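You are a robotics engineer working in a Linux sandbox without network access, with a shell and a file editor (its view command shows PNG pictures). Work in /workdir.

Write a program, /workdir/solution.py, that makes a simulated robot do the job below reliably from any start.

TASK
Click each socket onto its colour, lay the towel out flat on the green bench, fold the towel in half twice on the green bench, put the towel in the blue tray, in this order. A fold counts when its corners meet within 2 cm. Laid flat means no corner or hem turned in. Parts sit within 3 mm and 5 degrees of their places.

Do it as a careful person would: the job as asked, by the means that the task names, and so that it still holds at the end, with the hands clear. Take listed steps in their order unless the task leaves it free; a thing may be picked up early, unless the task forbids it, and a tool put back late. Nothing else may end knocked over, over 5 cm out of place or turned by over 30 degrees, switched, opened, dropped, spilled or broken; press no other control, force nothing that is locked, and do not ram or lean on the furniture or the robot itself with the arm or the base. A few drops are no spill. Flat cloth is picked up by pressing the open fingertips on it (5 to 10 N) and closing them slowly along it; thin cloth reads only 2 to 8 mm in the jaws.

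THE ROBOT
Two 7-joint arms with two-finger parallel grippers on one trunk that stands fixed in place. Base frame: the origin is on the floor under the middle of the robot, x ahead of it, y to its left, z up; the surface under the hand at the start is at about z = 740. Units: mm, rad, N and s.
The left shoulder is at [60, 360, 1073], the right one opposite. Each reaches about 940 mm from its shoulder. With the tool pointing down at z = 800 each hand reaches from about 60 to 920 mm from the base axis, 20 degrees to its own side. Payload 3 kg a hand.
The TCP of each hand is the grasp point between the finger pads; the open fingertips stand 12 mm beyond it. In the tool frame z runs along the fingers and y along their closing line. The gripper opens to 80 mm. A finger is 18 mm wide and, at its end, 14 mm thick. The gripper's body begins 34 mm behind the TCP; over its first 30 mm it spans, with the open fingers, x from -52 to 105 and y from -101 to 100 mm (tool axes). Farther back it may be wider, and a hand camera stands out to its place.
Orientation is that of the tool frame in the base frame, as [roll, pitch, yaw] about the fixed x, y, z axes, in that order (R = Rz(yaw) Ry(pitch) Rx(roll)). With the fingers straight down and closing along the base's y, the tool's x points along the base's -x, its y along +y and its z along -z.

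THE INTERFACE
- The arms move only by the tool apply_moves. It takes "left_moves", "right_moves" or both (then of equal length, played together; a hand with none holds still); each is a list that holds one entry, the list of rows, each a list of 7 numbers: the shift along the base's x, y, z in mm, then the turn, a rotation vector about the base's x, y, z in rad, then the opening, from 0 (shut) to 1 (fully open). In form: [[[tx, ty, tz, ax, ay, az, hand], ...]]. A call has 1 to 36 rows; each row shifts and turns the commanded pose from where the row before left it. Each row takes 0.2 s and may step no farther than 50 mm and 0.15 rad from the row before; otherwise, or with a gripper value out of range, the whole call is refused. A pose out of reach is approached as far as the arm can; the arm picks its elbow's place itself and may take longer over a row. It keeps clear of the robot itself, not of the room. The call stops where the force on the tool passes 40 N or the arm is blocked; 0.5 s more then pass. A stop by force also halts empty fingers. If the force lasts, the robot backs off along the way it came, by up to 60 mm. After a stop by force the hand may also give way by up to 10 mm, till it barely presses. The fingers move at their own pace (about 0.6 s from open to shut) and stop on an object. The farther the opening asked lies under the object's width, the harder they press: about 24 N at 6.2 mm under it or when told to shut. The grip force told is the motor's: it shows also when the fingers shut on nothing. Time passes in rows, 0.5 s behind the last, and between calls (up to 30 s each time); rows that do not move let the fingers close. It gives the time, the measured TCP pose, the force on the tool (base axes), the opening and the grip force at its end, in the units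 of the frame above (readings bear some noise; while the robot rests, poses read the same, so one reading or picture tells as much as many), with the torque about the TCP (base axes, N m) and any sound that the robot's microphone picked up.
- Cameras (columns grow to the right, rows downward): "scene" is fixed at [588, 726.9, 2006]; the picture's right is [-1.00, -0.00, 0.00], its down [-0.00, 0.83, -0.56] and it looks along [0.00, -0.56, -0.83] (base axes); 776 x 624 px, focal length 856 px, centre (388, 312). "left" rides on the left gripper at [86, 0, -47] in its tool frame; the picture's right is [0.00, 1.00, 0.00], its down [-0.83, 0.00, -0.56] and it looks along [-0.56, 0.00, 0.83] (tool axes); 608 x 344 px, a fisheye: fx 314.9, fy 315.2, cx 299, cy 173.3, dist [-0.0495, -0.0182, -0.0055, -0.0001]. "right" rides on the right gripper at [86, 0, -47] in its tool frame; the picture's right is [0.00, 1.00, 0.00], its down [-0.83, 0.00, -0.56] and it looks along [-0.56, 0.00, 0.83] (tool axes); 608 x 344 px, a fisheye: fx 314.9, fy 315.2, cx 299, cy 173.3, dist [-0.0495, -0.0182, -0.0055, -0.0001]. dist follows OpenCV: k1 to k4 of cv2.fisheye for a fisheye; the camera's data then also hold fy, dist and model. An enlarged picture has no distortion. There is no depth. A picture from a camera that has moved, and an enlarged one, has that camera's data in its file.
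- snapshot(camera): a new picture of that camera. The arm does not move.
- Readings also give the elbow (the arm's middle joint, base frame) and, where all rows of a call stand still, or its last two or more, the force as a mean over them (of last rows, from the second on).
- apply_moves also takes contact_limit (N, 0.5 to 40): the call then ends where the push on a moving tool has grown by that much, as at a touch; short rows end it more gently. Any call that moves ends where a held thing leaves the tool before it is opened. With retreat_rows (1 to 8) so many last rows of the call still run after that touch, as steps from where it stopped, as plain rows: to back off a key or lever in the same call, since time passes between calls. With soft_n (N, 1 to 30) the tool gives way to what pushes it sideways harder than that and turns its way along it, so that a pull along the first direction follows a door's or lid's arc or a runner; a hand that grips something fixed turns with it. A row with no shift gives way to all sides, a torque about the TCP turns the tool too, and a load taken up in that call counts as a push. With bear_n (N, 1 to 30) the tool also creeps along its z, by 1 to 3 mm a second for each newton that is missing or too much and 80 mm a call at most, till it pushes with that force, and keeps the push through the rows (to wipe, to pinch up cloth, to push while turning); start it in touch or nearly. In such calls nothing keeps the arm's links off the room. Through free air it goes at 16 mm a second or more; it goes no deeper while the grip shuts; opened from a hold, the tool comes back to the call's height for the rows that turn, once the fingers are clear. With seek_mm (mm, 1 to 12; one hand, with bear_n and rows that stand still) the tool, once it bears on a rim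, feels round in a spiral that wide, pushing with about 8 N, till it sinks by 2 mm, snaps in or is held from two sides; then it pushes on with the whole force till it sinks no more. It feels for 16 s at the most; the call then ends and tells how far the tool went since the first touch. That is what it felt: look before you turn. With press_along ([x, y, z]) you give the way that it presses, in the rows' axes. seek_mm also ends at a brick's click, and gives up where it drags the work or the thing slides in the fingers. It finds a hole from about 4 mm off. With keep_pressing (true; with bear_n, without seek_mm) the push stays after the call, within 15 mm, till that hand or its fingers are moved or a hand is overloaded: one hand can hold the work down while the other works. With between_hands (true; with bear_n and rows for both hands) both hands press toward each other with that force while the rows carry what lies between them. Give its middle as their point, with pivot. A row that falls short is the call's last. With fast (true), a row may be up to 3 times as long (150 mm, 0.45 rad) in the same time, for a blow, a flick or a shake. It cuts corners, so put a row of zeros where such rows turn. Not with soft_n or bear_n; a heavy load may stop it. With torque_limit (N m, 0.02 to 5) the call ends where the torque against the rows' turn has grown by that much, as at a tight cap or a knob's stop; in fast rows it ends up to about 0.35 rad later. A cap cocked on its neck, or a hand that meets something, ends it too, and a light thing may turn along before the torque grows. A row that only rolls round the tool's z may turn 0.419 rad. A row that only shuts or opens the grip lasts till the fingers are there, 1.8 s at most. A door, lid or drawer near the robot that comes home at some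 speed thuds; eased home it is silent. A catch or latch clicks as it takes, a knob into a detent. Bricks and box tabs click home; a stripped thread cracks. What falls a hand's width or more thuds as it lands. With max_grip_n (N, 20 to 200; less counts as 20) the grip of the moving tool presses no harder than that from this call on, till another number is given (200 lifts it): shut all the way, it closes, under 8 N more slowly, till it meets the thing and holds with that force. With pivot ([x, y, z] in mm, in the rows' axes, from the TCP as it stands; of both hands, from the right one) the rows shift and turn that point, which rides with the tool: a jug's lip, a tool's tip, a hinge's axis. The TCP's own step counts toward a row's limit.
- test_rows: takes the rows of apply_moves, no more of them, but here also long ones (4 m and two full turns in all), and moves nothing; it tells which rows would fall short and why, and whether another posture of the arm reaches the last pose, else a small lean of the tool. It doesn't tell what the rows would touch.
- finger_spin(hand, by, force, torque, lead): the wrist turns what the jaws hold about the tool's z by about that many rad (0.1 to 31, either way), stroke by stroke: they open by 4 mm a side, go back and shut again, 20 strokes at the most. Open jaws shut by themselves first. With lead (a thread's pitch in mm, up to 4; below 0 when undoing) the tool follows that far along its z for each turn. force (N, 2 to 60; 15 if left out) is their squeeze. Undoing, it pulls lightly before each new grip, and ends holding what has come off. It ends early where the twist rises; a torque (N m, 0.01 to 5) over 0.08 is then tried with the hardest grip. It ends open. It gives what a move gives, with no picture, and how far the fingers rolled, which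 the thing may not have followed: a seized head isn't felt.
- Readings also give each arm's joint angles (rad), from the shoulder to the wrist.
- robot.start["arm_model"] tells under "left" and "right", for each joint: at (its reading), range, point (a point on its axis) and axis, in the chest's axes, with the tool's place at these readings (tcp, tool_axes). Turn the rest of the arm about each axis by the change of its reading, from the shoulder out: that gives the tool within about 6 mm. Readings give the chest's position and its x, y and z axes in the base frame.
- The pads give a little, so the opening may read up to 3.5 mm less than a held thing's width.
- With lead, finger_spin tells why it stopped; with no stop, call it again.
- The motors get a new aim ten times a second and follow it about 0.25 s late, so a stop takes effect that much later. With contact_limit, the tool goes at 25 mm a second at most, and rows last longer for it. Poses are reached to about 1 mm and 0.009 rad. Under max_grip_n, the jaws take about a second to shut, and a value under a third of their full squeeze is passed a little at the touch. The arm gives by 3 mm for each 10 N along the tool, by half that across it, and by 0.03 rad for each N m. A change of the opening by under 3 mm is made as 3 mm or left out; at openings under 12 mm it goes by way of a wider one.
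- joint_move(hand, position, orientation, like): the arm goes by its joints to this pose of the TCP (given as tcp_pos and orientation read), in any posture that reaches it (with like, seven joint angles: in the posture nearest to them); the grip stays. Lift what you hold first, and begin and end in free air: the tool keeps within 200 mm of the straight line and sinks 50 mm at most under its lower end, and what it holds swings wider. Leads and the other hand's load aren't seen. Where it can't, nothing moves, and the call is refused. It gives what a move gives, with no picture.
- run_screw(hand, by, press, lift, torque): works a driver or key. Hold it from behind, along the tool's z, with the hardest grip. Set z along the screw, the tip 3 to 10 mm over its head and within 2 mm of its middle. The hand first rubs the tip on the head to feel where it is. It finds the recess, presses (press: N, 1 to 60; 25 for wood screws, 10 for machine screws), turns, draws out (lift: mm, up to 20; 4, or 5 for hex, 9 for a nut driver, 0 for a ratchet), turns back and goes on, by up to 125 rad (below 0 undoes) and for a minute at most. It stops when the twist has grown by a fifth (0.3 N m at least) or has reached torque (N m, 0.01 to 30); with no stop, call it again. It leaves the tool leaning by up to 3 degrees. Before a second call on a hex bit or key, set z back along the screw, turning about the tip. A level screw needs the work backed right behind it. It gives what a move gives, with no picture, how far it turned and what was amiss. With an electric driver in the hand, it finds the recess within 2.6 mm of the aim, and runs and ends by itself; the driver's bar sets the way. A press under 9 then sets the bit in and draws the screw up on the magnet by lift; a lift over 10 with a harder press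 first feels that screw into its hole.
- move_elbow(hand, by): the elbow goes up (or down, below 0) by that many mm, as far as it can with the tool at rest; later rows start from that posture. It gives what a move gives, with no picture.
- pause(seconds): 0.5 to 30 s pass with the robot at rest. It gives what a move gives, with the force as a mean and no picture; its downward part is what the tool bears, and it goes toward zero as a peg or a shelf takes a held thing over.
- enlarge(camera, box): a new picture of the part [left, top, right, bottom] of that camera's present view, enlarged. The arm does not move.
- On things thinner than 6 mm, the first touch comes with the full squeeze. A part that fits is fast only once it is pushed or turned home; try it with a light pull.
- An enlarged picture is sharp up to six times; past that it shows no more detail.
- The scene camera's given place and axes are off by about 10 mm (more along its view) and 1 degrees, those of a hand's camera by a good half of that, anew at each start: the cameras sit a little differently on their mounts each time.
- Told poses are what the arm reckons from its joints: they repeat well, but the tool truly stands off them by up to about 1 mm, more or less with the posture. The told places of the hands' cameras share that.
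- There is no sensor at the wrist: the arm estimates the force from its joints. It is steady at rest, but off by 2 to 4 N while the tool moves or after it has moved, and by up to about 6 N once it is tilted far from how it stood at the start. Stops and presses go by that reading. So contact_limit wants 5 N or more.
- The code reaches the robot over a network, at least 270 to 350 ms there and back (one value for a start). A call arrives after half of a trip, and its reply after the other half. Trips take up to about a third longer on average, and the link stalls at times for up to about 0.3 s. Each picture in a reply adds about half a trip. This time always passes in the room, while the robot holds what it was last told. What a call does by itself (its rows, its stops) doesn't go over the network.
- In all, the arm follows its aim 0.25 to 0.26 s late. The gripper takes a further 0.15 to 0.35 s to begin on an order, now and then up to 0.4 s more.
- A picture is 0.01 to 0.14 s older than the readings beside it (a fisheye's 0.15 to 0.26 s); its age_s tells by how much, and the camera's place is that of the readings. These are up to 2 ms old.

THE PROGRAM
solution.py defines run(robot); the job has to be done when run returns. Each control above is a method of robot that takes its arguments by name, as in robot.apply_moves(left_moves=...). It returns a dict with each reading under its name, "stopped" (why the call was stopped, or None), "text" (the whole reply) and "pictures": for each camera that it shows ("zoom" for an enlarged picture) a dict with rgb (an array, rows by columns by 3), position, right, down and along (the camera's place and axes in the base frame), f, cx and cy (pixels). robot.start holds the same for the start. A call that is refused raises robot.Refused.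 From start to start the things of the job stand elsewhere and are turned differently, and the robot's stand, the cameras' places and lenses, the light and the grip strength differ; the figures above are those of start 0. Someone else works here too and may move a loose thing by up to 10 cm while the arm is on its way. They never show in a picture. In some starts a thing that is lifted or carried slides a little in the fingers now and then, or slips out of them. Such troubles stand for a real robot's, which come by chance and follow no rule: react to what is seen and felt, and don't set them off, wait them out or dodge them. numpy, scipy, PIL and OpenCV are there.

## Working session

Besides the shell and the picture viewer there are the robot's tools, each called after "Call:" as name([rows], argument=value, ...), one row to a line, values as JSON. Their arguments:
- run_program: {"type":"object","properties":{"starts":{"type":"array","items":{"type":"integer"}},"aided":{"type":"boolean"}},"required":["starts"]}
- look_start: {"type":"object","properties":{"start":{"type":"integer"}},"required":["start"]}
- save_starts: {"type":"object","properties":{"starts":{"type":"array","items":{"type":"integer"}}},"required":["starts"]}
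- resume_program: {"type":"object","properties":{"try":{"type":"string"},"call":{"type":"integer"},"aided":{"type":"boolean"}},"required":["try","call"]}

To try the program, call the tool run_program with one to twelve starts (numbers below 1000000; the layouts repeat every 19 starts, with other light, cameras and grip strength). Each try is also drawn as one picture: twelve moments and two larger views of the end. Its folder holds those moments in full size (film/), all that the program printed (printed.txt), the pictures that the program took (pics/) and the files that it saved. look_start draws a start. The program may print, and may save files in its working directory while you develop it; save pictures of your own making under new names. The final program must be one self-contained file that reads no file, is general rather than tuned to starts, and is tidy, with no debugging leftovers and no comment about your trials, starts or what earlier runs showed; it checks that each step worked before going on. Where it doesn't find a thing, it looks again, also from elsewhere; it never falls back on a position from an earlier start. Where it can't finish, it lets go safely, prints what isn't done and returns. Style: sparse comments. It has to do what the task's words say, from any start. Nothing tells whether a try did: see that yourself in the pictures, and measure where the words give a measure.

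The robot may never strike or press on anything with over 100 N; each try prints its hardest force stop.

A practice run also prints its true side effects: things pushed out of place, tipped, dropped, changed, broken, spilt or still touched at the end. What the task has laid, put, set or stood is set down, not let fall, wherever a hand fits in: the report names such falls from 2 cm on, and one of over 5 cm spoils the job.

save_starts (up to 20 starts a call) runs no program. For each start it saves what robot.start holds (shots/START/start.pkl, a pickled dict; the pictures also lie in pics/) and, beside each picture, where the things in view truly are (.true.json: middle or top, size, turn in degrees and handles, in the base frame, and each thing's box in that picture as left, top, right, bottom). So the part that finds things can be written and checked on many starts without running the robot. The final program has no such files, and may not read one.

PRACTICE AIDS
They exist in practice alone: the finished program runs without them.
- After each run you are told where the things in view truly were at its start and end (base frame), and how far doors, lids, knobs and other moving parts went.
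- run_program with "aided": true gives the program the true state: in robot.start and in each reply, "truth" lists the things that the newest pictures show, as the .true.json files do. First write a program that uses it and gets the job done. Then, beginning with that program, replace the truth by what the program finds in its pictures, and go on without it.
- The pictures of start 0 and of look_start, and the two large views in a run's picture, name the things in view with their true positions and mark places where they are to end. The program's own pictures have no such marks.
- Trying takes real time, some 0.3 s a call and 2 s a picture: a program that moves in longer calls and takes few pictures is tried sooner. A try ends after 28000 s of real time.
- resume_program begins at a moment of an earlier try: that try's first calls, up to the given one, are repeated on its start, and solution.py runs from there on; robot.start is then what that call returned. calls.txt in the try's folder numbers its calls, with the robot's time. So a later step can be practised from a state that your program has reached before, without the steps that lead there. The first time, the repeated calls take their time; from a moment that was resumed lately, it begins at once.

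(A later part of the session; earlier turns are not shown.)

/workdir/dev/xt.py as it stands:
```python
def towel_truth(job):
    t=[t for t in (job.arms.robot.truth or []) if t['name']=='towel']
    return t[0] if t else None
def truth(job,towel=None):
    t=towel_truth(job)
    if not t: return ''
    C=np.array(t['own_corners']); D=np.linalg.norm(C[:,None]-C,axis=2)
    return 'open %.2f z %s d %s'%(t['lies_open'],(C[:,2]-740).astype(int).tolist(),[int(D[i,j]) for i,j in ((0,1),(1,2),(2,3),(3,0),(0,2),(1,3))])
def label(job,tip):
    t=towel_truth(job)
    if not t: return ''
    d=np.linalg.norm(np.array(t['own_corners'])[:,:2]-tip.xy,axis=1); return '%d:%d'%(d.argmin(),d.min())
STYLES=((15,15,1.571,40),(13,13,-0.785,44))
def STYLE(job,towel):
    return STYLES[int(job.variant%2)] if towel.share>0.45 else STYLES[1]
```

```bash
cd /workdir; cat src/60_socket_job.py
```

```text
# ---------------------------------------------------------------- clicking the sockets on

GRIP_HEIGHT = 22.0
CARRY = PAD_LEVEL + LENGTH + 40
PRESS = 27.0
FEW_STANCES = ((0, 0.1, 330), (0, 0, 160), (-0.9, -0.2, 240), (-1.7, 0.3, 180), (-1.4, 0.1, 350))
MANY_STANCES = ((0, 0, 360), (0.7, 0.5, 260), (0.8, 0, 135), (0, 0, 135), (-0.8, 0, 135), (-1.6, 0, 135),
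                (-2.3, 0, 135), (-1.57, 0.55, 260), (-1.2, 0, 360))


class SocketJob:
    def __init__(self, arms):
        self.arms = arms
        self.hand = self.main_hand = self.rail = self.board = None
        self.loose, self.seated, self.perched = {}, set(), set()
        self.mistaken = []

    def run(self):
        self.calibrate()
        tries = np.zeros(8)
        for _ in range(20):
            try:
                self.survey()
                if len(self.seated) == 8:
                    return
                for colour in sorted(self.perched):
                    self.press_home(colour)
                while self.loose:
                    colour = min(self.loose, key=lambda c: (tries[c] + 2 * (not self.loose[c].stands), -self.rail.seat(c)[0]))
                    tries[colour] += 1
                    if tries[colour] > 14:
                        raise Trouble("a socket will not go on")
                    self.handle(self.loose[colour])
            except Trouble as trouble:
                note("TROUBLE", trouble)
                self.let_go()
        self.survey()
        if len(self.seated) < 8:
            raise Trouble("sockets not clicked on: " + ", ".join(COLOURS[c] for c in range(8) if c not in self.seated))

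    # -- looking

    def find_rail(self):
        arms = self.arms
        for ahead, aside in ((0, 0), (220, 0), (100, 200), (100, -150)):
            arms.move({h: [(at(arms.tcp(h), max(arms.tcp(h)[2], BENCH + 150)),),
                           (at((430 + ahead, (280 + aside) * SIDE[h]), BENCH + 360), tool(0, 0.35), 80)] for h in HANDS})
            views = [arms.look(h, at(arms.tcp(h) + [90, 0, 0], BENCH), 300) for h in HANDS]
            self.rail, pads = spot_rail(views, Grid([200, -750], [1100, 750], 3.0), np.radians(np.arange(0, 360, 2.0)))
            note("spotted", self.rail.p, pads)
            if pads > 3.8:
                self.hand = self.main_hand = self.main_hand or ("left" if self.rail.p[1] > -100 else "right")
                self.find_board(views)
                return
        raise Trouble("the socket rail was not found")

    def find_board(self, views):
        grid = Grid(self.rail.p - 420, self.rail.p + 420, 3.0)
        evidence = seen = 0
        for view in views:
            rgb, free = view.flatten(grid, BOARD)
            hue, sat, val = hue_sat_val(rgb)
            wood = ramp(np.abs(hue - 38), 16, 10) * ramp(sat, 0.28, 0.36)
            evidence += (np.maximum(ramp(sat, 0.24, 0.17), wood) * ramp(val, 0.2, 0.3) - bench_likeness(rgb)) * free
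            seen += free
        evidence = evidence / np.maximum(seen, 1) * ~grid.paint(self.rail.outline(3))
        self.board, score = grid.find_rectangle(evidence, np.array([170.0, 90.0]), np.radians(np.arange(-45, 46, 1.5)))
        note("board", self.board.middle, self.board.angle * 57.3, score)

    def views_of(self, hand, point, stances, breadth=0.6, offsets=((0, 0, 0),)):
        """Pictures of a place from several (yaw, pitch, distance) stances."""
        views = []
        for yaw, pitch, distance in stances:
            p, axes = self.arms.viewpoint(hand, point, yaw * SIDE[hand], pitch, distance)
            here = self.arms.tcp(hand)
            self.arms.move({hand: [(at(here, max(here[2], CARRY)),), (at(p, max(p[2], CARRY)), axes), (p,)]})
            views += [self.arms.look(hand, point + offset, breadth * distance) for offset in offsets]
        return views

    def calibrate(self):
        """Works out how the hand cameras truly sit, from pictures of the rail; it has to lie still meanwhile."""
        arms = self.arms
        for _ in range(3):
            arms.mounts.update({hand: np.zeros(6) for hand in HANDS})
            self.find_rail()
            views = []
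            for hand in sorted(HANDS, key=lambda h: h == self.hand):
                arms.park(other_hand(hand))
                views += self.views_of(hand, self.rail.p, MANY_STANCES if hand == self.hand else FEW_STANCES)
            self.rail, agree = fit_rail(views, self.rail, [30, 30, 10, 0.3, 0.3, 0.3], (4, 4, 2, 1, 1), arms.mounts)
            if self.rail.up[2] > 0.9997 and abs(self.rail.p[2] - PAD_LEVEL) < 5:
                self.rail.p[2] = PAD_LEVEL
                self.rail, agree = fit_rail(views, self.rail, [30, 30, 0.02, 0.3, 0.3, 0.3], (2, 1, 1), arms.mounts)
            worst = min(rail_match([view], [self.rail])[0] for view in views)
            note("rail", self.rail.p, self.rail.up * 57.3, agree, *[arms.mounts[h] * [1, 1, 1, 57, 57, 57] for h in HANDS], worst)
            if agree > 1500 and worst > 0.35:
                return
        if agree < 1000:
            raise Trouble("the cameras could not be checked against the rail")

    def on_stud(self, colour, height=0.0):
        return Socket(colour, self.rail.seat(colour) + height * self.rail.up, self.rail.up)

    def track_rail(self, views, afresh=False, held=None):
        """Fits the rail to pictures, leaving out what the sockets hide; tells whether it is plainly there.

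        Afresh, it may lie anywhere near and at another tilt; otherwise it has only slid a little.
        """
        rail = self.rail
        if afresh:
            grid = Grid(rail.p - 320, rail.p + 320, 2.0)
            seen, _ = spot_rail(views, grid, heading(rail.axes[:, 0]) + np.radians(np.arange(-60, 61)))
            rails = [rail, match_rail(views, rail, 6, False), match_rail(views, seen, 15, True)]
            rail = rails[(rail_match(views, rails) + [0.06, 0.04, 0]).argmax()]
        saved = [view.free.copy() for view in views]
        for view in views:
            for socket in [Socket(c, rail.seat(c), rail.up) for c in self.seated | self.perched] + ([held] if held else []):
                view.hide(socket.hull(1.5))
        if afresh:
            rail, agree = fit_rail(views, rail, [9, 9, 3, 0.2, 0.2, 0.1], (3, 3, 2, 1))
            if rail.up[2] > 0.9997 and abs(rail.p[2] - PAD_LEVEL) < 3:
                level = Rail(at(rail.p, PAD_LEVEL), rot([0, 0, heading(rail.axes[:, 0])]))
                rail, agree = fit_rail(views, level, [9, 9, 0.02, 1e-4, 1e-4, 0.1], (2, 1))
        else:
            rail, agree = fit_rail(views, match_rail(views, rail, 8, False), [5, 5, 0.02, 1e-4, 1e-4, 0.01], (3, 1.5, 1))
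        match = rail_match(views, [rail])[0]
        for view, free in zip(views, saved):
            view.free = free
        note("track", rail.p - self.rail.p, rail.up * 57.3, agree, match)
        if agree > 14 * len(views) and match > 0.55:
            self.rail = rail
            return True
        return False

    def survey(self):
        """Finds the rail, the board and every socket afresh."""
        self.use(self.main_hand)
        for turn in (0, 0.3, -0.3):
            middle = at((2 * self.board.middle + self.rail.p[:2]) / 3 + [0, 30 * SIDE[self.hand]], BOARD)
            stances = [(yaw + turn, 0.05, 350) for yaw in (0, -0.8, -1.57)]
            views = self.views_of(self.hand, middle, stances, 0.47, ((-105, 0, 0), (105, 0, 0)))
            if self.track_rail(views, afresh=True):
                break
            self.find_rail()
            self.arms.park(other_hand(self.hand))
        else:
            raise Trouble("the socket rail was lost")
        self.arms.straighten(self.hand)
        self.find_board(views)
        self.loose, self.seated, self.perched = {}, set(), set()
        for colour in range(8):
            self.judge(views, colour)
        self.find_loose(views, Grid(middle - 330, middle + 330, 1.5))
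        for offset in ((0, 250), (250, 100), (0, -300), (250, -200), (250, 350), (-150, 0)):
            if self.missing():
                centre = middle + [offset[0], offset[1] * SIDE[self.hand], 0]
                views = self.views_of(self.hand, centre, ((0, 0, 350), (-0.9, 0, 350)), 0.47, ((-105, 0, 0), (105, 0, 0)))
                self.find_loose(views, Grid(centre - 280, centre + 280, 1.5))
        if self.missing():
            views = self.views_of(self.hand, self.rail.p, stances, 0.3, ((-85, 0, 0), (85, 0, 0)))
            self.hide_fitted(views)
            for colour in self.missing():
                self.pick_likeliest(views, colour, self.rail.place([[x, 0, 0] for x in (STUDS[colour], *range(-150, 151, 30))]), True)

    def missing(self):
        return sorted(set(range(8)) - self.seated - self.perched - set(self.loose))

    def judge(self, views, colour):
        """Notes whether a socket is clicked on its stud, only perched on it, or not there."""
        middles = np.array([self.on_stud(colour, h).middle for h in np.arange(-4, 13, 0.5)])
        socket = best_socket(views, colour, middles, self.rail.up[None], 0.5)
        height = (socket.foot - self.rail.seat(colour)) @ self.rail.up
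        note("judge", COLOURS[colour], height, socket.score)
        self.seated.discard(colour)
        self.perched.discard(colour)
        if socket.score > LIKELY:
            (self.seated if height < 2.2 else self.perched).add(colour)

    def hide_fitted(self, views):
        for view in views:
            for colour in self.seated | self.perched:
                view.hide(self.on_stud(colour).hull(1))
            view.fields.clear()

    def find_loose(self, views, grid):
        for view in views:
            view.hide(self.rail.hull())
        self.hide_fitted(views)
        for colour in self.missing():
            allowed = ~grid.paint(self.rail.outline(3))
            for socket in self.loose.values():
                allowed &= np.linalg.norm(grid.xy - socket.middle[:2], axis=2) > 20
            peaks = [grid.peaks(hint * allowed, 7, 25) for hint in socket_hints(views, grid, colour)]
            self.pick_likeliest(views, colour, [xy for rank in zip_longest(*peaks) for xy in rank if xy is not None])

    def pick_likeliest(self, views, colour, spots, on_rail=False):
        """Notes the best match round these spots; places that have proved wrong count for less."""
        best = Socket(colour, np.zeros(3), UP)
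        for rank, xy in enumerate(spots):
            if best.score < (CERTAIN if rank < 4 or on_rail else LIKELY + 0.1):
                socket = socket_near(views, colour, xy, [xy[2]] if on_rail else self.grounds(xy), on_rail)
                doubts = sum(s.colour == colour and norm(s.middle - socket.middle) < 25 for s in self.mistaken)
                socket.score -= 0.08 * (not socket.stands) + 0.1 * min(doubts, 2)
                best = max(best, socket, key=lambda s: s.score)
        note("found", COLOURS[colour], best.foot, best.axis, best.score, on_rail)
        if best.score > LIKELY:
            self.loose[colour] = best

    def grounds(self, xy):
        outside = self.board.outside(xy)
        return [BOARD] * int(outside < 20) + [BENCH] * int(outside > -20)

    # -- planning

    def obstacles(self, without):
        board = Grid(self.board.middle - 200, self.board.middle + 200, 5.0).points(BOARD).reshape(-1, 3)
        rail = self.rail.place([[x, y, 0 if y else STUD_HEIGHT] for x in np.linspace(-1, 1, 67) * RAIL[0]
                                for y in (-RAIL[1], -12, 0, 12, RAIL[1])])
        sockets = [s for s in self.loose.values() if s.colour != without] + [self.on_stud(c) for c in self.seated | self.perched]
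        rims = [np.linspace(s.hull()[::2], s.hull()[1::2], 5).reshape(-1, 3) for s in sockets]
        return np.concatenate([board[self.board.outside(board) < 0] - 2.5 * UP, rail] + rims)

    def grasps(self, hand, socket, others, to_stand):
        """Poses in which to take a socket, the most direct first: so as to stand it up, or else to lay it elsewhere."""
        options = []
        if abs(socket.axis[2]) > 0.7:
            if socket.stands != to_stand:
                return []
            pitches = (0, 0.3, -0.3, 0.55, -0.55) if socket.stands else (-0.6,)
            for yaw, pitch, higher in product(np.arange(-np.pi, np.pi, 0.15), pitches, (0, 4)):
                cost = 0.6 * abs(wrap(yaw + 0.3 * SIDE[hand])) + 0.3 * higher + 8 * abs(pitch) + 2 * (pitch != 0)
                options.append((cost, socket.middle + (GRIP_HEIGHT - LENGTH / 2 + higher) * UP, tool(yaw, pitch)))
        else:
            slanted = ((-0.6, 20, np.pi), (0.87, 27, 0), (-0.45, 22, np.pi), (0.75, 27, 0))
            steep = product((0, 0.3, -0.3), (16, 8, 24), (0, np.pi))
            for (pitch, along, turn), higher in product(slanted if to_stand else steep, (0, 2)):
                p = socket.foot + along * socket.axis + (max((17.0 if pitch else 14.5) - socket.radius, 0) + higher) * UP
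                options.append((len(options) * (1 if to_stand else 0.2), p, tool(heading(socket.axis) + turn, pitch)))
            by_ends = [] if to_stand else product((0, 0.3, -0.3), (0, 4, -4), (np.pi / 2, -np.pi / 2))
            for pitch, aside, turn in by_ends:
                p = socket.middle + at(aside * across(socket.axis), max((17.0 if pitch else 14.5) - socket.radius, 0))
                options.append((len(options) * 0.2 + 5, p, tool(heading(socket.axis) + turn, pitch)))
        rated = []
        for cost, p, axes in options:
            room = clearance(p, axes, socket.span(axes[:, 1]) + 10, others[np.linalg.norm(others - p, axis=1) < 150])
            if room > 0 and wrist_angle(hand, p, lean_and_yaw(hand, p, axes)[3])[1] < 2.95:
                rated.append((cost + 2 * max(5 - room, 0), p, axes))
        return [option[1:] for option in sorted(rated, key=lambda option: option[0])]

    def use(self, hand):
        if hand != self.hand:
            self.arms.park(self.hand)
            self.hand = hand

    def choose_grasp(self, socket):
        """The best grasp in reach; the other hand steps in where the main one has none."""
        others = self.obstacles(socket.colour)
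        for to_stand, hand in product((True, False), (self.main_hand, other_hand(self.main_hand))):
            tested = []
            for p, axes in self.grasps(hand, socket, others, to_stand):
                if (len(tested) < 30 and all(norm(rotvec(axes @ other.T)) > 0.1 + 0.15 * socket.stands for other in tested)
                        and in_reach(hand, p, axes, -35)):
                    tested.append(axes)
                    self.use(hand)
                    if self.arms.reaches(hand, *self.approach(p, axes), (p,), (p - at(12 * way(bearing(hand, p)), 0),)):
                        return p, axes, to_stand
        raise Trouble(f"no way to take the {COLOURS[socket.colour]} socket")

    def approach(self, p, axes, opening=None):
        hover = p - 45 * axes[:, 2]
        high = max(hover[2], CARRY + 10)
        here = self.arms.tcp(self.hand)
        return (at(here, max(here[2], high)),), (at(hover, high), axes, opening), (hover,)

    # -- handling

    def handle(self, socket):
        p, axes, to_stand = self.choose_grasp(socket)
        arms, hand = self.arms, self.hand
        note("##", COLOURS[socket.colour], p, lean_and_yaw(hand, p, axes), hand, to_stand)
        span = socket.span(axes[:, 1])
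        opening = span + 10
        arms.go(hand, *self.approach(p, axes, opening + 20))
        view = arms.look(hand, socket.middle, 45)
        seen = refine_socket([view], socket, 5)
        note("close", seen.middle - socket.middle, seen.axis, seen.score)
        if seen.score < LIKELY:
            self.mistaken.append(socket)
            raise Trouble("the socket is not where it was")
        axes = rot(turn_between(socket.axis, seen.axis)) @ axes
        p = p + seen.middle - socket.middle
        arms.go(hand, (p - 28 * axes[:, 2], axes, opening + 4), step=20)
        if arms.move({hand: [(p - 20 * axes[:, 2], None, opening), (p,)]}, step=5, contact_limit=9):
            raise Trouble("the fingers met something")
        arms.grip([hand], [0] * 3)
        if abs(arms.width(hand) - span + 0.5) > 3:
            raise Trouble("the socket is not in the fingers")
        del self.loose[socket.colour]
        p, axes = arms.pose(hand)
        axis = unit(seen.axis @ axes * ([0, 1, 0] if span == LENGTH else [1, 0, 1]))
        held = Socket(socket.colour, (seen.middle - p) @ axes * [1, 0, 1] - LENGTH / 2 * axis, axis)
        arms.go(hand, (p + 12 * UP,), (at(p, CARRY + 10),), step=30)
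        if held.axis[2] < -0.97 and hand == self.main_hand:
            self.click_on(held)
        else:
            self.set_down(held, to_stand)

    def in_hand(self, held):
        """Looks how the held socket (given in the tool's frame) now sits in the fingers."""
        p, axes = self.arms.pose(self.hand)
        view = self.arms.look(self.hand, p + axes @ held.middle, 32)
        best = Socket(held.colour, p + axes @ held.foot, axes @ held.axis)
        for slide, turn, sharpness in ((1.5, 0.1, 0.7), (0.5, 0.035, 0.3)):
            steps = np.array([best.axis * along + np.cross(best.axis, axes[:, 1]) * aside
                              for along in range(-6, 7) for aside in (-1, 0, 1)]) * slide
            turns = np.array([rot(axes[:, 1] * k * turn) @ best.axis for k in range(-4, 5)])
            best = best_socket([view], held.colour, best.middle + steps, turns, sharpness)
        seen = Socket(held.colour, (best.foot - p) @ axes, best.axis @ axes, best.score)
        note("in hand", held.foot, seen.foot, seen.axis, seen.score)
        shifted = norm(seen.foot - held.foot) > 2.5 or norm(seen.axis - held.axis) > 0.09
        return seen if shifted and seen.score > LIKELY else held

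    def pose_for(self, held, foot, axis, yaw):
        """The tool pose that puts the held socket's foot at a place, with its axis along the given one."""
        axes = rot(turn_between(UP, axis)) @ tool(yaw) @ rot(turn_between(held.axis, -UP))
        return foot - axes @ held.foot, axes

    def click_on(self, held):
        arms, hand, colour = self.arms, self.hand, held.colour

        def above(height):
            return self.pose_for(held, self.on_stud(colour, height).foot, self.rail.up, self.rail_yaw())

        def offset():
            return (arms.tcp(hand) - above(0)[0]) @ self.rail.axes

        def find_stud():
            p, axes = arms.pose(hand)
            view = arms.look(hand, self.rail.seat(colour) - 15 * at(way(self.rail_yaw()), 0), 75)
            return self.track_rail([view], held=Socket(colour, p + axes @ held.foot, axes @ held.axis))

        for attempt in range(5):
            if norm(offset()[:2]) > 10:
                arms.go(hand, (at(above(50)[0], max(above(50)[0][2], CARRY + 10)), above(0)[1]), above(26))
            else:
                arms.go(hand, above(32), above(26), step=15)
            held = self.in_hand(held)
            if held.axis[2] > -0.96 or held.foot[2] < 16:
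                break
            if not find_stud():
                self.refind_rail()
                continue
            for height in (6, 4.5, 3, 2):
                arms.move({hand: above(STUD_HEIGHT + height)}, step=10)
                if norm(offset()[:2]) < 0.45:
                    break
            arms.move({hand: above(-1)}, step=2, contact_limit=7)
            snapped = self.snapped()
            note("touch at", offset())
            for seek in ({}, {"seek_mm": 4.0}, {})[attempt > 0:]:
                if not snapped:
                    arms.grip([hand], [0] * (2 if seek else 4), bear_n=PRESS if seek or offset()[2] < 8.7 else 14,
                              press_along=[float(x) for x in -self.rail.up], **seek)
                    snapped = self.snapped()
                    note("pressed to", offset(), seek, snapped)
            if offset()[2] < -2:
                arms.move({hand: (arms.tcp(hand) - offset()[2] * self.rail.up,)}, step=3)
            if not snapped:
                find_stud()
                held = self.in_hand(held)
                note("pressed at", offset())
            if snapped or norm(offset()[:2]) < 2.5 and offset()[2] < 6.5 and arms.pose(hand)[1] @ held.axis @ self.rail.up > 0.985:
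                self.release(held, arms.tcp(hand) + 45 * self.rail.up)
                self.check_seat(colour)
                if colour in self.perched:
                    self.press_home(colour)
                if colour not in self.seated:
                    raise Trouble("the socket is not on its stud")
                return
        arms.rise(hand, CARRY + 10)
        self.set_down(held, True)

    def rail_yaw(self):
        return wrap(2 * heading(self.rail.axes[:, 0])) / 2

    def snapped(self):
        return any(sound in str(self.arms.now.get("heard")) for sound in ("snap", "click"))

    def refind_rail(self):
        views = self.views_of(self.hand, self.rail.p, ((-1.57, 0.2, 340), (-0.7, 0, 340), (0, 0, 340)), 0.7)
        if self.track_rail(views, afresh=True):
            self.find_board(views)

    def release(self, held, clear):
        opening = held.span() + 12
        self.arms.grip([self.hand], [opening])
        self.arms.move({self.hand: (clear, None, opening)}, step=15)

    def check_seat(self, colour):
        self.arms.grip([self.hand], [60])
        view = self.arms.look(self.hand, self.on_stud(colour).middle, 70)
        self.seated.add(colour)
        self.track_rail([view])
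        self.judge([view], colour)

    def press_home(self, colour):
        """Pushes a perched socket down with the shut fingertips."""
        arms, hand, up = self.arms, self.hand, self.rail.up
        axes = rot(turn_between(UP, up)) @ tool(self.rail_yaw())
        top = self.rail.seat(colour) + (LENGTH + 12.5) * up
        arms.go(hand, *self.approach(top + 15 * up, axes, 4), (top + 15 * up,))
        arms.move({hand: (top - 2 * up,)}, step=2, contact_limit=6)
        arms.grip([hand], [4] * 8, bear_n=30)
        arms.go(hand, (top + 12 * up,), (top + 25 * up,), step=4)
        self.check_seat(colour)

    def free_places(self, held, to_stand):
        """Where and how turned the held socket can be set down with room to take it again, the handiest first."""
        others = self.obstacles(held.colour)
        tall = others[others[:, 2] > BOARD]
        main, side = self.main_hand, SIDE[self.main_hand]
        best = self.rail.p[:2] + [0, 110 * side]
        spots = Grid(self.board.middle - 200, self.board.middle + 200, 20.0).xy.reshape(-1, 2)
        spots = spots[(self.board.outside(spots) < -28) & (np.linalg.norm(spots - [60, 360 * side], axis=1) > 340)]
        room = np.array([np.linalg.norm(tall[:, :2] - xy, axis=1).min() for xy in spots])
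        spots = spots[np.argsort(np.linalg.norm(spots - best, axis=1) + 10 * np.maximum(55 - room, 0))]

        def suits(place, yaw):
            return (np.linalg.norm(tall - place.middle, axis=1).min() > held.radius + 16
                    and clearance(*self.pose_for(held, place.foot, place.axis, yaw), held.span() + 14, tall) > 6
                    and (to_stand or any(in_reach(main, *pose, 20) for pose in self.grasps(main, place, others, True)[:2])))

        yaws = [-0.8, -1.57, 0, -2.3, 0.8, 1.57, -3.1] if held.axis[0] < 0 else [0, -1.57, 1.57, -0.8, 0.8, -2.3, -3.1]
        for yaw in np.array(yaws) * SIDE[self.hand]:
            axis = UP if to_stand else unit(at(tool(yaw) @ held.axis, 0))
            places = (Socket(held.colour, at(xy, BOARD + (LENGTH / 2 if to_stand else held.radius)) - LENGTH / 2 * axis, axis)
                      for xy in spots)
            yield from ((place, yaw) for place in islice((place for place in places if suits(place, yaw)), 0, 12, 4))

    def set_down(self, held, to_stand):
        arms, hand = self.arms, self.hand
        for place, yaw in self.free_places(held, to_stand):
            p, axes = self.pose_for(held, place.foot, place.axis, yaw)
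            if arms.reaches(hand, (at(p, CARRY + 25), axes), (p,), (p - 45 * axes[:, 2],)):
                break
        else:
            raise Trouble("no room to set a socket down")
        arms.go(hand, (at(arms.tcp(hand), CARRY + 25),), (at(p, CARRY + 25), axes))
        arms.go(hand, (p + 25 * UP, axes), (p + 12 * UP,), step=20)
        arms.move({hand: (p - 14 * UP,)}, step=2, contact_limit=5)
        note("set down", arms.tcp(hand) - p)
        self.release(held, arms.tcp(hand) - 40 * axes[:, 2] + 10 * UP)
        arms.grip([hand], [80])
        self.use(self.main_hand)
        views = self.views_of(self.hand, place.middle, ((0, 0, 210), (-1.2, 0, 210)), 0.3)
        socket = socket_near(views, held.colour, place.middle, [BOARD])
        note("stands", socket.foot, socket.axis, socket.score)
        if socket.score < LIKELY:
            raise Trouble("the socket did not stay where it was set")
        self.loose[held.colour] = socket

    def let_go(self):
        """Gets the hand empty and clear after a mishap."""
        arms, hand = self.arms, self.hand
        p, axes = arms.pose(hand)
        if arms.opening[hand] < 1 and arms.width(hand) > 8:
            arms.move({hand: (at(p, max(p[2] - 20, BENCH + 60)),)}, step=10, contact_limit=6)
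            arms.move({hand: (at(p, BENCH + 12),)}, step=3, contact_limit=6)
        arms.grip([hand], [min(max(arms.opening[hand], arms.width(hand) + 10), 80)])
        arms.move({hand: (arms.tcp(hand) - 35 * axes[:, 2],)}, step=15)
        arms.rise(hand, CARRY + 30)
        arms.grip([hand], [80])
```

```bash
cd /workdir; for s in 425 433; do echo == $s; grep -E "^(STATE|## |TROUBLE|bench|taut)" runs/068_start$s/log.txt | cut -c1-215 | sed -n 1,48p | grep -v "^taut" | cut -c1-200; done
```

```text
== 425
bench 354.00 105.72
STATE 0.20 open 0.21 z [1, 2, 1, 3] d [118, 83, 211, 121, 109, 239] [210.1,141.7,224.3,129.3] [21.0,27.3,3.9,29.6] [4.8,1.4,11.0,8.2] [47.6,30.7,1.1,11.7]
## spread 1 (([607.1,25.1] 0.31 1:42) ([452.1,-158.7] 0.93 3:2))
STATE 0.57 open 0.57 z [1, 36, 1, 1] d [264, 331, 366, 304, 100, 477] [329.6,361.2,329.6,390.7] [32.7,0.9,15.1,209.8] [2.4,3.0,148.4,148.5] [43.4,2.5,0.3,0.0]
## spread -1 (([492.3,-120.3] 0.90 2:2) ([739.8,-386.9] 0.94 3:3))
STATE 1.00 open 0.98 z [1, 1, 10, 22] d [375, 368, 347, 366, 513, 517] [378.9,375.3,365.3,370.1] [5.4,4.6,12.6,6.2] [2.63,1.16,3.34,0.77] [2.3,1.6,19.8,19.5]
## sweep right [774.3,-343.6] 12.56
STATE 1.01 open 0.98 z [1, 1, 10, 12] d [374, 368, 354, 373, 513, 526] [377.8,376.6,368.5,368.6] [5.6,4.0,4.7,6.4] [2.31,1.19,1.55,0.78] [3.0,1.7,13.1,18.8]
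## spread -1 (([421.4,48.5] 1.00 1:0) ([402.1,-322.1] 1.00 0:2))
STATE 0.99 open 0.97 z [1, 9, 1, 1] d [307, 303, 373, 376, 522, 426] [377.0,377.1,372.2,368.1] [4.1,4.1,4.6,49.7] [2.44,1.5,3.85,0.47] [4.8,1.2,0.7,0.0]
STATE 0.99 open 0.97 z [1, 9, 1, 1] d [307, 303, 373, 376, 522, 426] [377.0,376.2,372.1,367.9] [4.3,3.9,4.5,50.0] [2.29,1.56,3.53,0.52] [4.8,1.6,1.0,0.0]
STATE 0.99 open 0.97 z [1, 9, 1, 1] d [307, 303, 373, 376, 522, 426] [376.7,376.9,372.3,367.9] [4.4,4.0,4.1,49.3] [2.38,1.7,3.84,0.49] [4.7,1.2,0.6,0.0]
## spread -1 (([433.1,70.4] 1.00 2:0) ([393.2,-298.0] 1.00 3:2))
STATE 1.01 open 0.98 z [1, 1, 1, 5] d [369, 376, 363, 370, 523, 522] [378.7,368.0,369.0,377.8] [5.9,5.2,0.5,7.0] [1.51,3.38,1.23,2.62] [2.2,2.4,7.9,6.0]
## spread -1 (([445.4,39.4] 1.00 1:3) ([431.9,-329.7] 1.00 0:1))
STATE 0.99 open 0.99 z [1, 9, 1, 1] d [313, 290, 373, 371, 520, 418] [375.8,376.3,373.6,371.6] [4.4,2.6,8.2,56.2] [0.9,1.8,4.7,0.7] [2.3,1.7,4.0,0.0]
## spread -1 (([437.6,34.6] 1.00 2:0) ([432.1,-336.9] 1.00 3:2))
STATE 0.92 open 0.92 z [8, 4, 22, 17] d [370, 353, 338, 362, 505, 500] [380.0,337.1,360.6,342.6] [8.0,9.9,7.0,5.8] [5.1,1.4,18.1,2.4] [5.3,5.7,1.6,13.4]
## spread -1 (([444.7,33.1] 1.00 1:0) ([435.8,-334.6] 1.00 0:2))
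STATE 0.99 open 0.98 z [1, 20, 8, 1] d [306, 309, 372, 372, 520, 430] [377.3,373.9,371.3,374.5] [4.6,3.2,7.1,53.3] [1.01,1.81,3.64,0.77] [5.8,2.1,4.0,0.0]
STATE 0.99 open 0.98 z [1, 20, 8, 1] d [306, 309, 372, 372, 520, 430] [377.0,373.5,370.7,374.3] [4.2,2.9,6.9,52.8] [1.0,1.61,3.47,0.61] [6.3,3.0,4.3,0.0]
STATE 0.99 open 0.98 z [1, 20, 8, 1] d [306, 309, 372, 372, 520, 430] [376.9,373.7,370.8,374.4] [4.3,3.0,6.9,52.9] [0.98,1.71,3.63,0.62] [6.4,2.8,4.2,0.0]
## spread -1 (([445.3,69.6] 1.00 2:1) ([395.2,-298.0] 1.00 3:1))
STATE 0.99 open 0.97 z [6, 6, 1, 18] d [371, 375, 349, 331, 520, 486] [378.0,380.4,369.9,359.0] [6.8,5.7,8.4,18.8] [2.7,3.3,15.5,6.1] [2.9,5.6,4.0,28.2]
## spread -1 (([423.3,26.3] 1.00 1:1) ([433.1,-344.0] 1.00 0:2))
STATE 0.99 open 0.97 z [1, 19, 1, 1] d [305, 311, 372, 368, 519, 430] [378.5,372.5,368.0,373.7] [4.8,3.7,5.9,53.0] [1.2,1.7,4.0,1.5] [3.5,2.9,5.3,0.0]
STATE 0.99 open 0.97 z [1, 19, 1, 1] d [305, 311, 372, 368, 519, 430] [378.6,372.2,367.9,373.7] [5.1,3.3,5.8,53.2] [1.2,1.6,4.1,1.5] [3.2,3.2,5.8,0.0]
STATE 0.99 open 0.97 z [1, 19, 1, 1] d [305, 311, 372, 368, 519, 430] [378.8,372.6,368.5,373.7] [5.3,3.4,5.6,53.5] [1.2,1.9,4.1,1.5] [3.0,2.2,5.1,0.0]
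## spread -1 (([443.6,67.1] 1.00 2:2) ([394.6,-301.1] 1.00 3:1))
STATE 0.99 open 0.96 z [7, 5, 1, 19] d [373, 374, 349, 338, 517, 495] [380.5,367.6,359.4,377.5] [6.5,8.3,18.7,6.3] [2.6,8.5,7.6,2.7] [5.0,5.7,23.4,4.0]
## sweep right [786.9,-336.5] 18.74
STATE 1.00 open 0.99 z [7, 5, 1, 14] d [372, 374, 360, 348, 516, 512] [373.5,379.7,368.1,365.6] [5.8,6.7,6.1,10.6] [2.7,2.1,7.8,1.7] [3.9,5.4,8.7,17.8]
## fold 1
STATE 0.51 open 0.52 z [1, 1, 2, 15] d [368, 3, 365, 14, 366, 366] [188.3,383.1,187.9,370.0] [1.7,5.6,4.1,4.9] [0.92,1.48,0.46,2.05] [7.0,3.7,2.3,16.5]
## fold 2
STATE 0.25 open 0.26 z [3, 1, 2, 1] d [25, 2, 9, 21, 24, 8] [202.3,173.2,175.0,199.0] [16.0,8.4,12.8,5.6] [1.89,3.84,3.72,0.76] [2.5,4.1,39.6,30.0]
TROUBLE the second fold is not neat
STATE 0.25 open 0.26 z [3, 1, 2, 1] d [25, 2, 9, 21, 24, 8] [202.6,172.7,173.8,198.7] [16.1,8.0,12.4,5.6] [1.8,4.2,3.7,1.0] [3.0,4.0,40.2,31.6]
== 433
bench 304.00 130.58
STATE 0.23 open 0.25 z [1, 13, 1, 3] d [130, 116, 237, 136, 140, 265] [216.5,173.8,227.3,131.1] [16.6,35.2,14.5,5.5] [24.3,1.6,32.2,17.5] [31.4,0.5,0.5,31.2]
## spread 1 (([512.9,8.9] 0.21 1:49) ([521.1,-248.7] 0.88 3:1))
STATE 0.64 open 0.64 z [1, 4, 1, 9] d [288, 373, 372, 308, 116, 505] [374.1,373.4,372.5,374.2] [11.1,2.4,20.7,228.1] [4.8,7.9,161.1,161.4] [8.4,0.3,8.8,0.0]
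## spread -1 (([694.9,107.9] 0.69 1:3) ([446.3,-169.5] 0.92 2:2))
STATE 1.00 open 0.99 z [1, 16, 10, 1] d [371, 356, 372, 373, 520, 521] [373.3,375.9,375.2,361.4] [3.1,5.4,5.4,1.8] [2.14,3.02,1.11,3.77] [18.2,0.8,1.0,8.4]
## stretch 3 70 361.35
STATE 1.02 open 1.00 z [1, 12, 8, 1] d [372, 370, 374, 370, 526, 526] [371.1,374.5,375.1,377.9] [5.8,3.4,4.1,1.6] [1.28,2.1,1.25,1.1] [13.2,0.5,0.2,5.2]
## fold 1
STATE 0.51 open 0.52 z [1, 14, 8, 1] d [13, 367, 8, 367, 366, 369] [185.2,379.6,189.8,374.9] [5.9,3.5,2.9,4.6] [0.51,0.84,0.51,2.05] [15.6,9.4,1.7,5.8]
## fold 2
TROUBLE the fingers missed the towel
STATE 0.40 open 0.40 z [1, 14, 8, 1] d [13, 337, 8, 337, 337, 336] [205.6,227.2,209.8,369.2] [50.3,4.3,3.8,46.3] [3.6,32.6,1.7,20.5] [0.0,3.18,3.18,0.0]
## by one right [418.6,-192.3] 0.91 1:184
STATE 0.31 open 0.34 z [1, 1, 4, 1] d [54, 261, 16, 264, 274, 249] [348.7,131.7,345.6,191.4] [20.3,72.3,28.9,69.1] [3.7,0.0,3.0,35.9] [2.2,3.2,30.4,0.0]
## spread -1 (([621.5,-72.6] 0.58 2:3) ([361.4,-324.3] 0.30 0:92))
STATE 0.59 open 0.59 z [25, 36, 3, 1] d [97, 325, 375, 333, 403, 255] [392.8,328.9,277.1,274.3] [8.1,22.7,25.9,111.3] [7.0,8.8,50.9,92.1] [10.2,0.2,9.6,0.0]
## spread -1 (([724.0,59.4] 0.50 2:2) ([410.2,-142.7] 0.87 3:2))
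STATE 0.99 open 0.97 z [1, 6, 12, 1] d [374, 365, 330, 371, 520, 498] [374.2,373.0,362.7,372.0] [4.7,6.1,24.5,2.6] [3.6,5.9,3.7,1.4] [5.9,0.6,25.1,9.7]
## sweep right [725.1,-318.5] 24.49
TROUBLE a hand did not get through: out of reach
STATE 0.99 open 0.97 z [1, 6, 12, 1] d [374, 365, 330, 371, 520, 498] [374.0,373.2,361.9,371.6] [4.6,6.2,24.7,2.4] [3.7,5.9,3.7,1.3] [6.8,1.2,26.7,11.2]
## sweep right [725.1,-318.5] 24.70
STATE 0.97 open 0.95 z [1, 6, 11, 1] d [370, 367, 323, 338, 501, 485] [373.2,357.7,359.7,370.9] [8.3,0.8,18.8,4.4] [3.0,4.6,6.2,2.8] [5.6,1.6,15.0,10.0]
## spread -1 (([387.8,41.8] 1.00 1:3) ([389.1,-325.1] 1.00 0:1))
STATE 0.99 open 0.97 z [1, 1, 1, 25] d [354, 373, 351, 363, 515, 504] [373.6,374.7,362.7,368.6] [1.7,25.0,3.7,4.6] [2.37,0.98,2.52,2.37] [6.8,21.3,1.2,4.2]
## sweep right [340.5,-287.7] 25.04
STATE 0.99 open 0.97 z [1, 1, 1, 25] d [355, 373, 351, 363, 516, 504] [372.5,374.1,363.3,369.1] [1.5,24.7,3.5,4.5] [1.95,1.23,2.81,2.2] [6.8,21.6,1.4,4.2]
## sweep right [341.4,-287.7] 24.73
STATE 0.99 open 0.98 z [1, 1, 1, 17] d [359, 372, 366, 372, 517, 523] [373.3,373.0,367.3,367.8] [1.9,9.3,3.5,4.9] [2.29,1.18,2.43,2.37] [7.7,16.9,2.2,4.8]
## spread -1 (([382.4,80.4] 1.00 2:3) ([345.6,-280.9] 1.00 3:2))
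STATE 1.00 open 1.00 z [1, 4, 9, 1] d [371, 370, 354, 376, 522, 519] [372.8,372.2,370.5,374.7] [3.3,3.5,12.0,4.3] [1.3,1.2,4.3,1.8] [3.9,0.3,6.6,6.8]
## sweep right [728.4,-324.1] 12.04
TROUBLE a hand did not get through: out of reach
STATE 1.00 open 1.00 z [1, 4, 9, 1] d [371, 370, 354, 376, 522, 519] [372.1,372.5,370.2,375.3] [2.9,3.3,12.2,4.1] [1.8,1.1,4.9,1.7] [4.4,1.2,5.1,7.0]
## fold 1
STATE 0.51 open 0.52 z [1, 1, 11, 1] d [368, 10, 357, 12, 368, 357] [187.9,379.7,185.7,369.6] [2.9,3.8,6.9,6.8] [1.21,2.92,0.9,3.98] [11.1,1.7,20.4,6.2]
## fold 2
STATE 0.27 open 0.29 z [1, 1, 8, 1] d [64, 9, 21, 53, 71, 13] [213.9,172.9,185.6,233.1] [56.2,9.1,6.9,1.4] [0.71,1.02,2.27,1.27] [0.0,31.0,23.3,16.2]
TROUBLE the second fold is not neat
STATE 0.27 open 0.29 z [1, 1, 8, 1] d [64, 9, 21, 53, 71, 13] [213.0,172.7,184.8,233.2] [55.7,9.4,6.8,1.0] [0.8,1.04,2.2,1.36] [0.0,31.8,24.4,16.7]
```

```bash
cd /workdir; cat dev/mock.py | head -60; time python3 dev/dry.py 7 15 0 3 2>&1 | cut -c1-150 | head -60
```

```text
exec(open('/workdir/dev/ld.py').read()); exec(open('/workdir/dev/xt.py').read())
sys.path.insert(0,'/workdir/dev'); import layouts
class Fake:
    class Refused(Exception): pass
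    truth=None
    def __init__(s,n):
        s.start=pickle.load(open(f'/workdir/shots/{n}/start.pkl','rb')); s.now=dict(s.start); s.calls=0; s.rows=0; s.worst=999; s.verbose=False
    def apply_moves(s,**kw):
        s.calls+=1; now=dict(s.now); n=len(next(v for k,v in kw.items() if 'moves' in k)[0]); s.rows+=n
        assert 1<=n<=36
        P={h:[np.array(now[h+'_tcp_pos'],float),Rotation.from_euler('xyz',now[h+'_orientation']).as_matrix()] for h in HANDS}
        for i in range(n):
            for h in HANDS:
                if h+'_moves' in kw:
                    r=np.array(kw[h+'_moves'][0][i]); assert len(kw[h+'_moves'][0])==n and norm(r[:3])<=50 and norm(r[3:6])<=0.15 and 0<=r[6]<=1,r
                    P[h]=[P[h][0]+r[:3],rot(r[3:6])@P[h][1]]; now[h+'_gripper_width']=max(80*r[6],7.4); now[h+'_grip_force']=30
                    if not 215<skeleton(h,*P[h])[1]<710 and sys._getframe(3).f_code.co_name not in ('travel','views_round'): print('   !reach',h,P[h][0],round(skeleton(h,*P[h])[1]),sys._getframe(3).f_code.co_name,sys._getframe(4).f_code.co_name)
            a=arms_apart(P)
            if a<20: print('   !apart',round(a),P['left'][0],P['right'][0],sys._getframe(3).f_code.co_name,sys._getframe(4).f_code.co_name)
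            if kw.get('contact_limit')==5 and norm(P['left'][0]-P['right'][0])>290: break
        for h in HANDS:
            now[h+'_tcp_pos']=P[h][0].tolist(); now[h+'_orientation']=Rotation.from_matrix(P[h][1]).as_euler('xyz').tolist()
        now['stopped']=None; s.now=now; return now
    def pause(s,**k): return s.now
class Paint:
    name='x'
    def __init__(s,poly): s.poly=poly
    def flatten(s,grid,z):
        return np.where(grid.paint(s.poly)[...,None],[150.,40,40],[60.,110,70]),np.ones(grid.shape)
def painted(poly): return Towel([Paint(poly)]*2,np.mean(poly,0))
Towel.still_at=lambda *a:True
def make_job(n):
    d=layouts.things(n); arms=Arms(Fake(n)); arms.straighten=lambda h:None
    r=d['socket rail']; b=d['socket board']; t=d['blue tray']; g=d['green bench']
    rail=Rail(at(r['centre'],PAD_LEVEL),rot([0,0,np.radians(r['yaw']+90)])); board=Rectangle(b['centre'][:2],np.radians(b['yaw']+90),[170,90])
    job=TowelJob(arms,rail,board); job.variant=0; job.near_edge=g['top'][0]-405-5
    job.tray.place=Rectangle([job.middle[0]+20,min(job.left_limit-645,t['centre'][1])],0,TRAY); job.tray.find=lambda xy:None
    job.check_unmoved=lambda *a:True; job.check_in_tray=lambda:None; arms.look=lambda *a:Paint(None)
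    job.views_round0=job.views_round
    return job
layout 7 [ 572.   -158.05] 360.0 104 [ 592.   -541.05]
   no stretch [0. 1.]
   no stretch [ 0. -1.]
   no stretch [ 0.1  -0.99]
layout 15 [ 540.   -129.88] 310.0 132 [ 560.   -512.88]
layout 0 [ 540.  -186.6] 260.0 75 [ 560.  -569.6]
   no stretch [ 0. -1.]
   no stretch [ 0.1  -0.99]
   no sweep [352.98  18.4 ]
   no big sweep [352.98  18.4 ]
layout 3 [ 540. -182.] 260.0 80 [ 560. -565.]
   no stretch [ 0. -1.]
   no stretch [ 0.1  -0.99]
real	0m25.200s
user	0m24.997s
sys	0m0.295s
```

```bash
cd /workdir; grep -B3 "out of reach" runs/068_start{429,433,409}/log.txt | grep -v "^--" | sed 's/runs.068_start//; s/.log.txt//' | cut -c1-420 | head -30
```

```text
429-  #142 v048_views_round right
429-STATE 0.91 open 0.90 z [1, 2, 11, 1] d [293, 336, 324, 353, 470, 455] [384.2,334.0,339.3,374.1] [40.2,7.9,4.1,22.8] [3.6,9.8,4.8,25.3] [0.0,19.6,13.5,16.9]
429-## spread -1 (([333.5,-160.4] 1.00 2:4) ([465.8,-454.0] 1.00 3:7))
429:  #143 t=349 15  (l [373.4,-198.6,820.4] (0 -1 0) 41.80 0) (r [450.8,-390.9,815.0] (0 -1 -1) 42.10 0)   | left hand out of reach, approached as far as the arm can: row 15 (row 15: the arm would meet the other arm; short by 18.0 mm and 0.0 rad)
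429:  #144 t=350 1  (l [373.2,-198.9,820.6] (0 -1 0) 41.80 0) (r [450.8,-390.7,815.1] (1 -1 -1) 42.10 0)   | left hand out of reach, approached as far as the arm can: row 1 (row 1: the arm would meet the other arm; short by 18.0 mm and 0.0 rad)
429:TROUBLE a hand did not get through: out of reach
429-  #152 v052_views_round right
429-STATE 0.91 open 0.90 z [1, 2, 11, 1] d [293, 336, 324, 353, 470, 455] [384.3,334.7,339.2,374.3] [40.5,8.5,4.4,22.4] [3.4,10.0,4.8,25.1] [0.0,19.2,12.9,16.8]
429-## spread -1 (([333.6,-160.4] 1.00 2:4) ([466.0,-454.1] 1.00 3:8))
429:  #153 t=367 15  (l [374.4,-202.4,819.2] (0 2 0) 41.80 0) (r [451.3,-391.2,815.2] (0 -1 -1) 42.10 0)   | left hand out of reach, approached as far as the arm can: row 15 (row 15: the arm would meet the other arm; short by 14.0 mm and 0.0 rad)
429:  #154 t=368 1  (l [374.5,-202.1,819.4] (0 2 -1) 41.80 0) (r [451.2,-390.7,815.4] (0 -1 -2) 42.10 0)   | left hand out of reach, approached as far as the arm can: row 1 (row 1: the arm would meet the other arm; short by 14.0 mm and 0.0 rad)
429:TROUBLE a hand did not get through: out of reach
429-  #279 t=687 3  (r [559.1,-625.9,860.1] (-1 1 -2) 30.20 0)  
429-  #280 t=689 7  (r [357.4,-649.1,1011.2] (-1 0 0) 79.90 0)  
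429-  #281 v086_overlook right
429:  #282 t=694 19  (r [710.8,-728.8,1011.9] (-2 0 -2) 79.90 0)   | right hand out of reach, approached as far as the arm can: row 19 (row 19: the arm is stretched; short by 7.0 mm and 0.035 rad)
429-  #327 v099_views_round right
429-STATE 0.58 open 0.59 z [19, 1, 2, 3] d [194, 69, 244, 196, 238, 255] [280.1,288.0,240.0,360.2] [32.6,5.3,34.3,26.5] [0.9,3.1,15.1,13.7] [26.8,2.8,30.9,33.4]
429-## spread -1 (([513.5,-94.3] 0.84 3:2) ([587.9,-324.0] 0.02 2:95))
429:  #328 t=809 11  (l [537.2,-112.1,825.1] (2 -1 0) 41.80 0) (r [584.5,-281.2,814.6] (0 -2 0) 41.80 0)   | left hand out of reach, approached as far as the arm can: row 11 (row 11: the arm would meet the other arm; short by 20.0 mm and 0.0 rad)
429:TROUBLE a hand did not get through: out of reach
433-  #204 v063_views_round right
433-STATE 0.99 open 0.97 z [1, 6, 12, 1] d [374, 365, 330, 371, 520, 498] [374.2,373.0,362.7,372.0] [4.7,6.1,24.5,2.6] [3.6,5.9,3.7,1.4] [5.9,0.6,25.1,9.7]
433-## sweep right [725.1,-318.5] 24.49
433:  #205 t=501 29  (l [519.7,-76.8,825.7] (-1 0 1) 0.00 28) (r [673.7,-263.7,814.1] (0 0 -2) 0.00 29)   | left hand out of reach, approached as far as the arm can: row 29 (row 29: the arm would meet the other arm; short by 26.0 mm and 0.0 rad)
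433:TROUBLE a hand did not get through: out of reach
433-  #295 v087_views_round right
433-STATE 1.00 open 1.00 z [1, 4, 9, 1] d [371, 370, 354, 376, 522, 519] [372.8,372.2,370.5,374.7] [3.3,3.5,12.0,4.3] [1.3,1.2,4.3,1.8] [3.9,0.3,6.6,6.8]
433-## sweep right [728.4,-324.1] 12.04
433:  #296 t=718 29  (l [526.9,-74.7,825.2] (-1 1 0) 0.00 29) (r [697.4,-287.6,814.9] (1 0 -1) 0.00 29)   | left hand out of reach, approached as far as the arm can: row 29 (row 29: the arm would meet the other arm; short by 26.0 mm and 0.0 rad) | stops so far: 2, the hardest at 40 N
```

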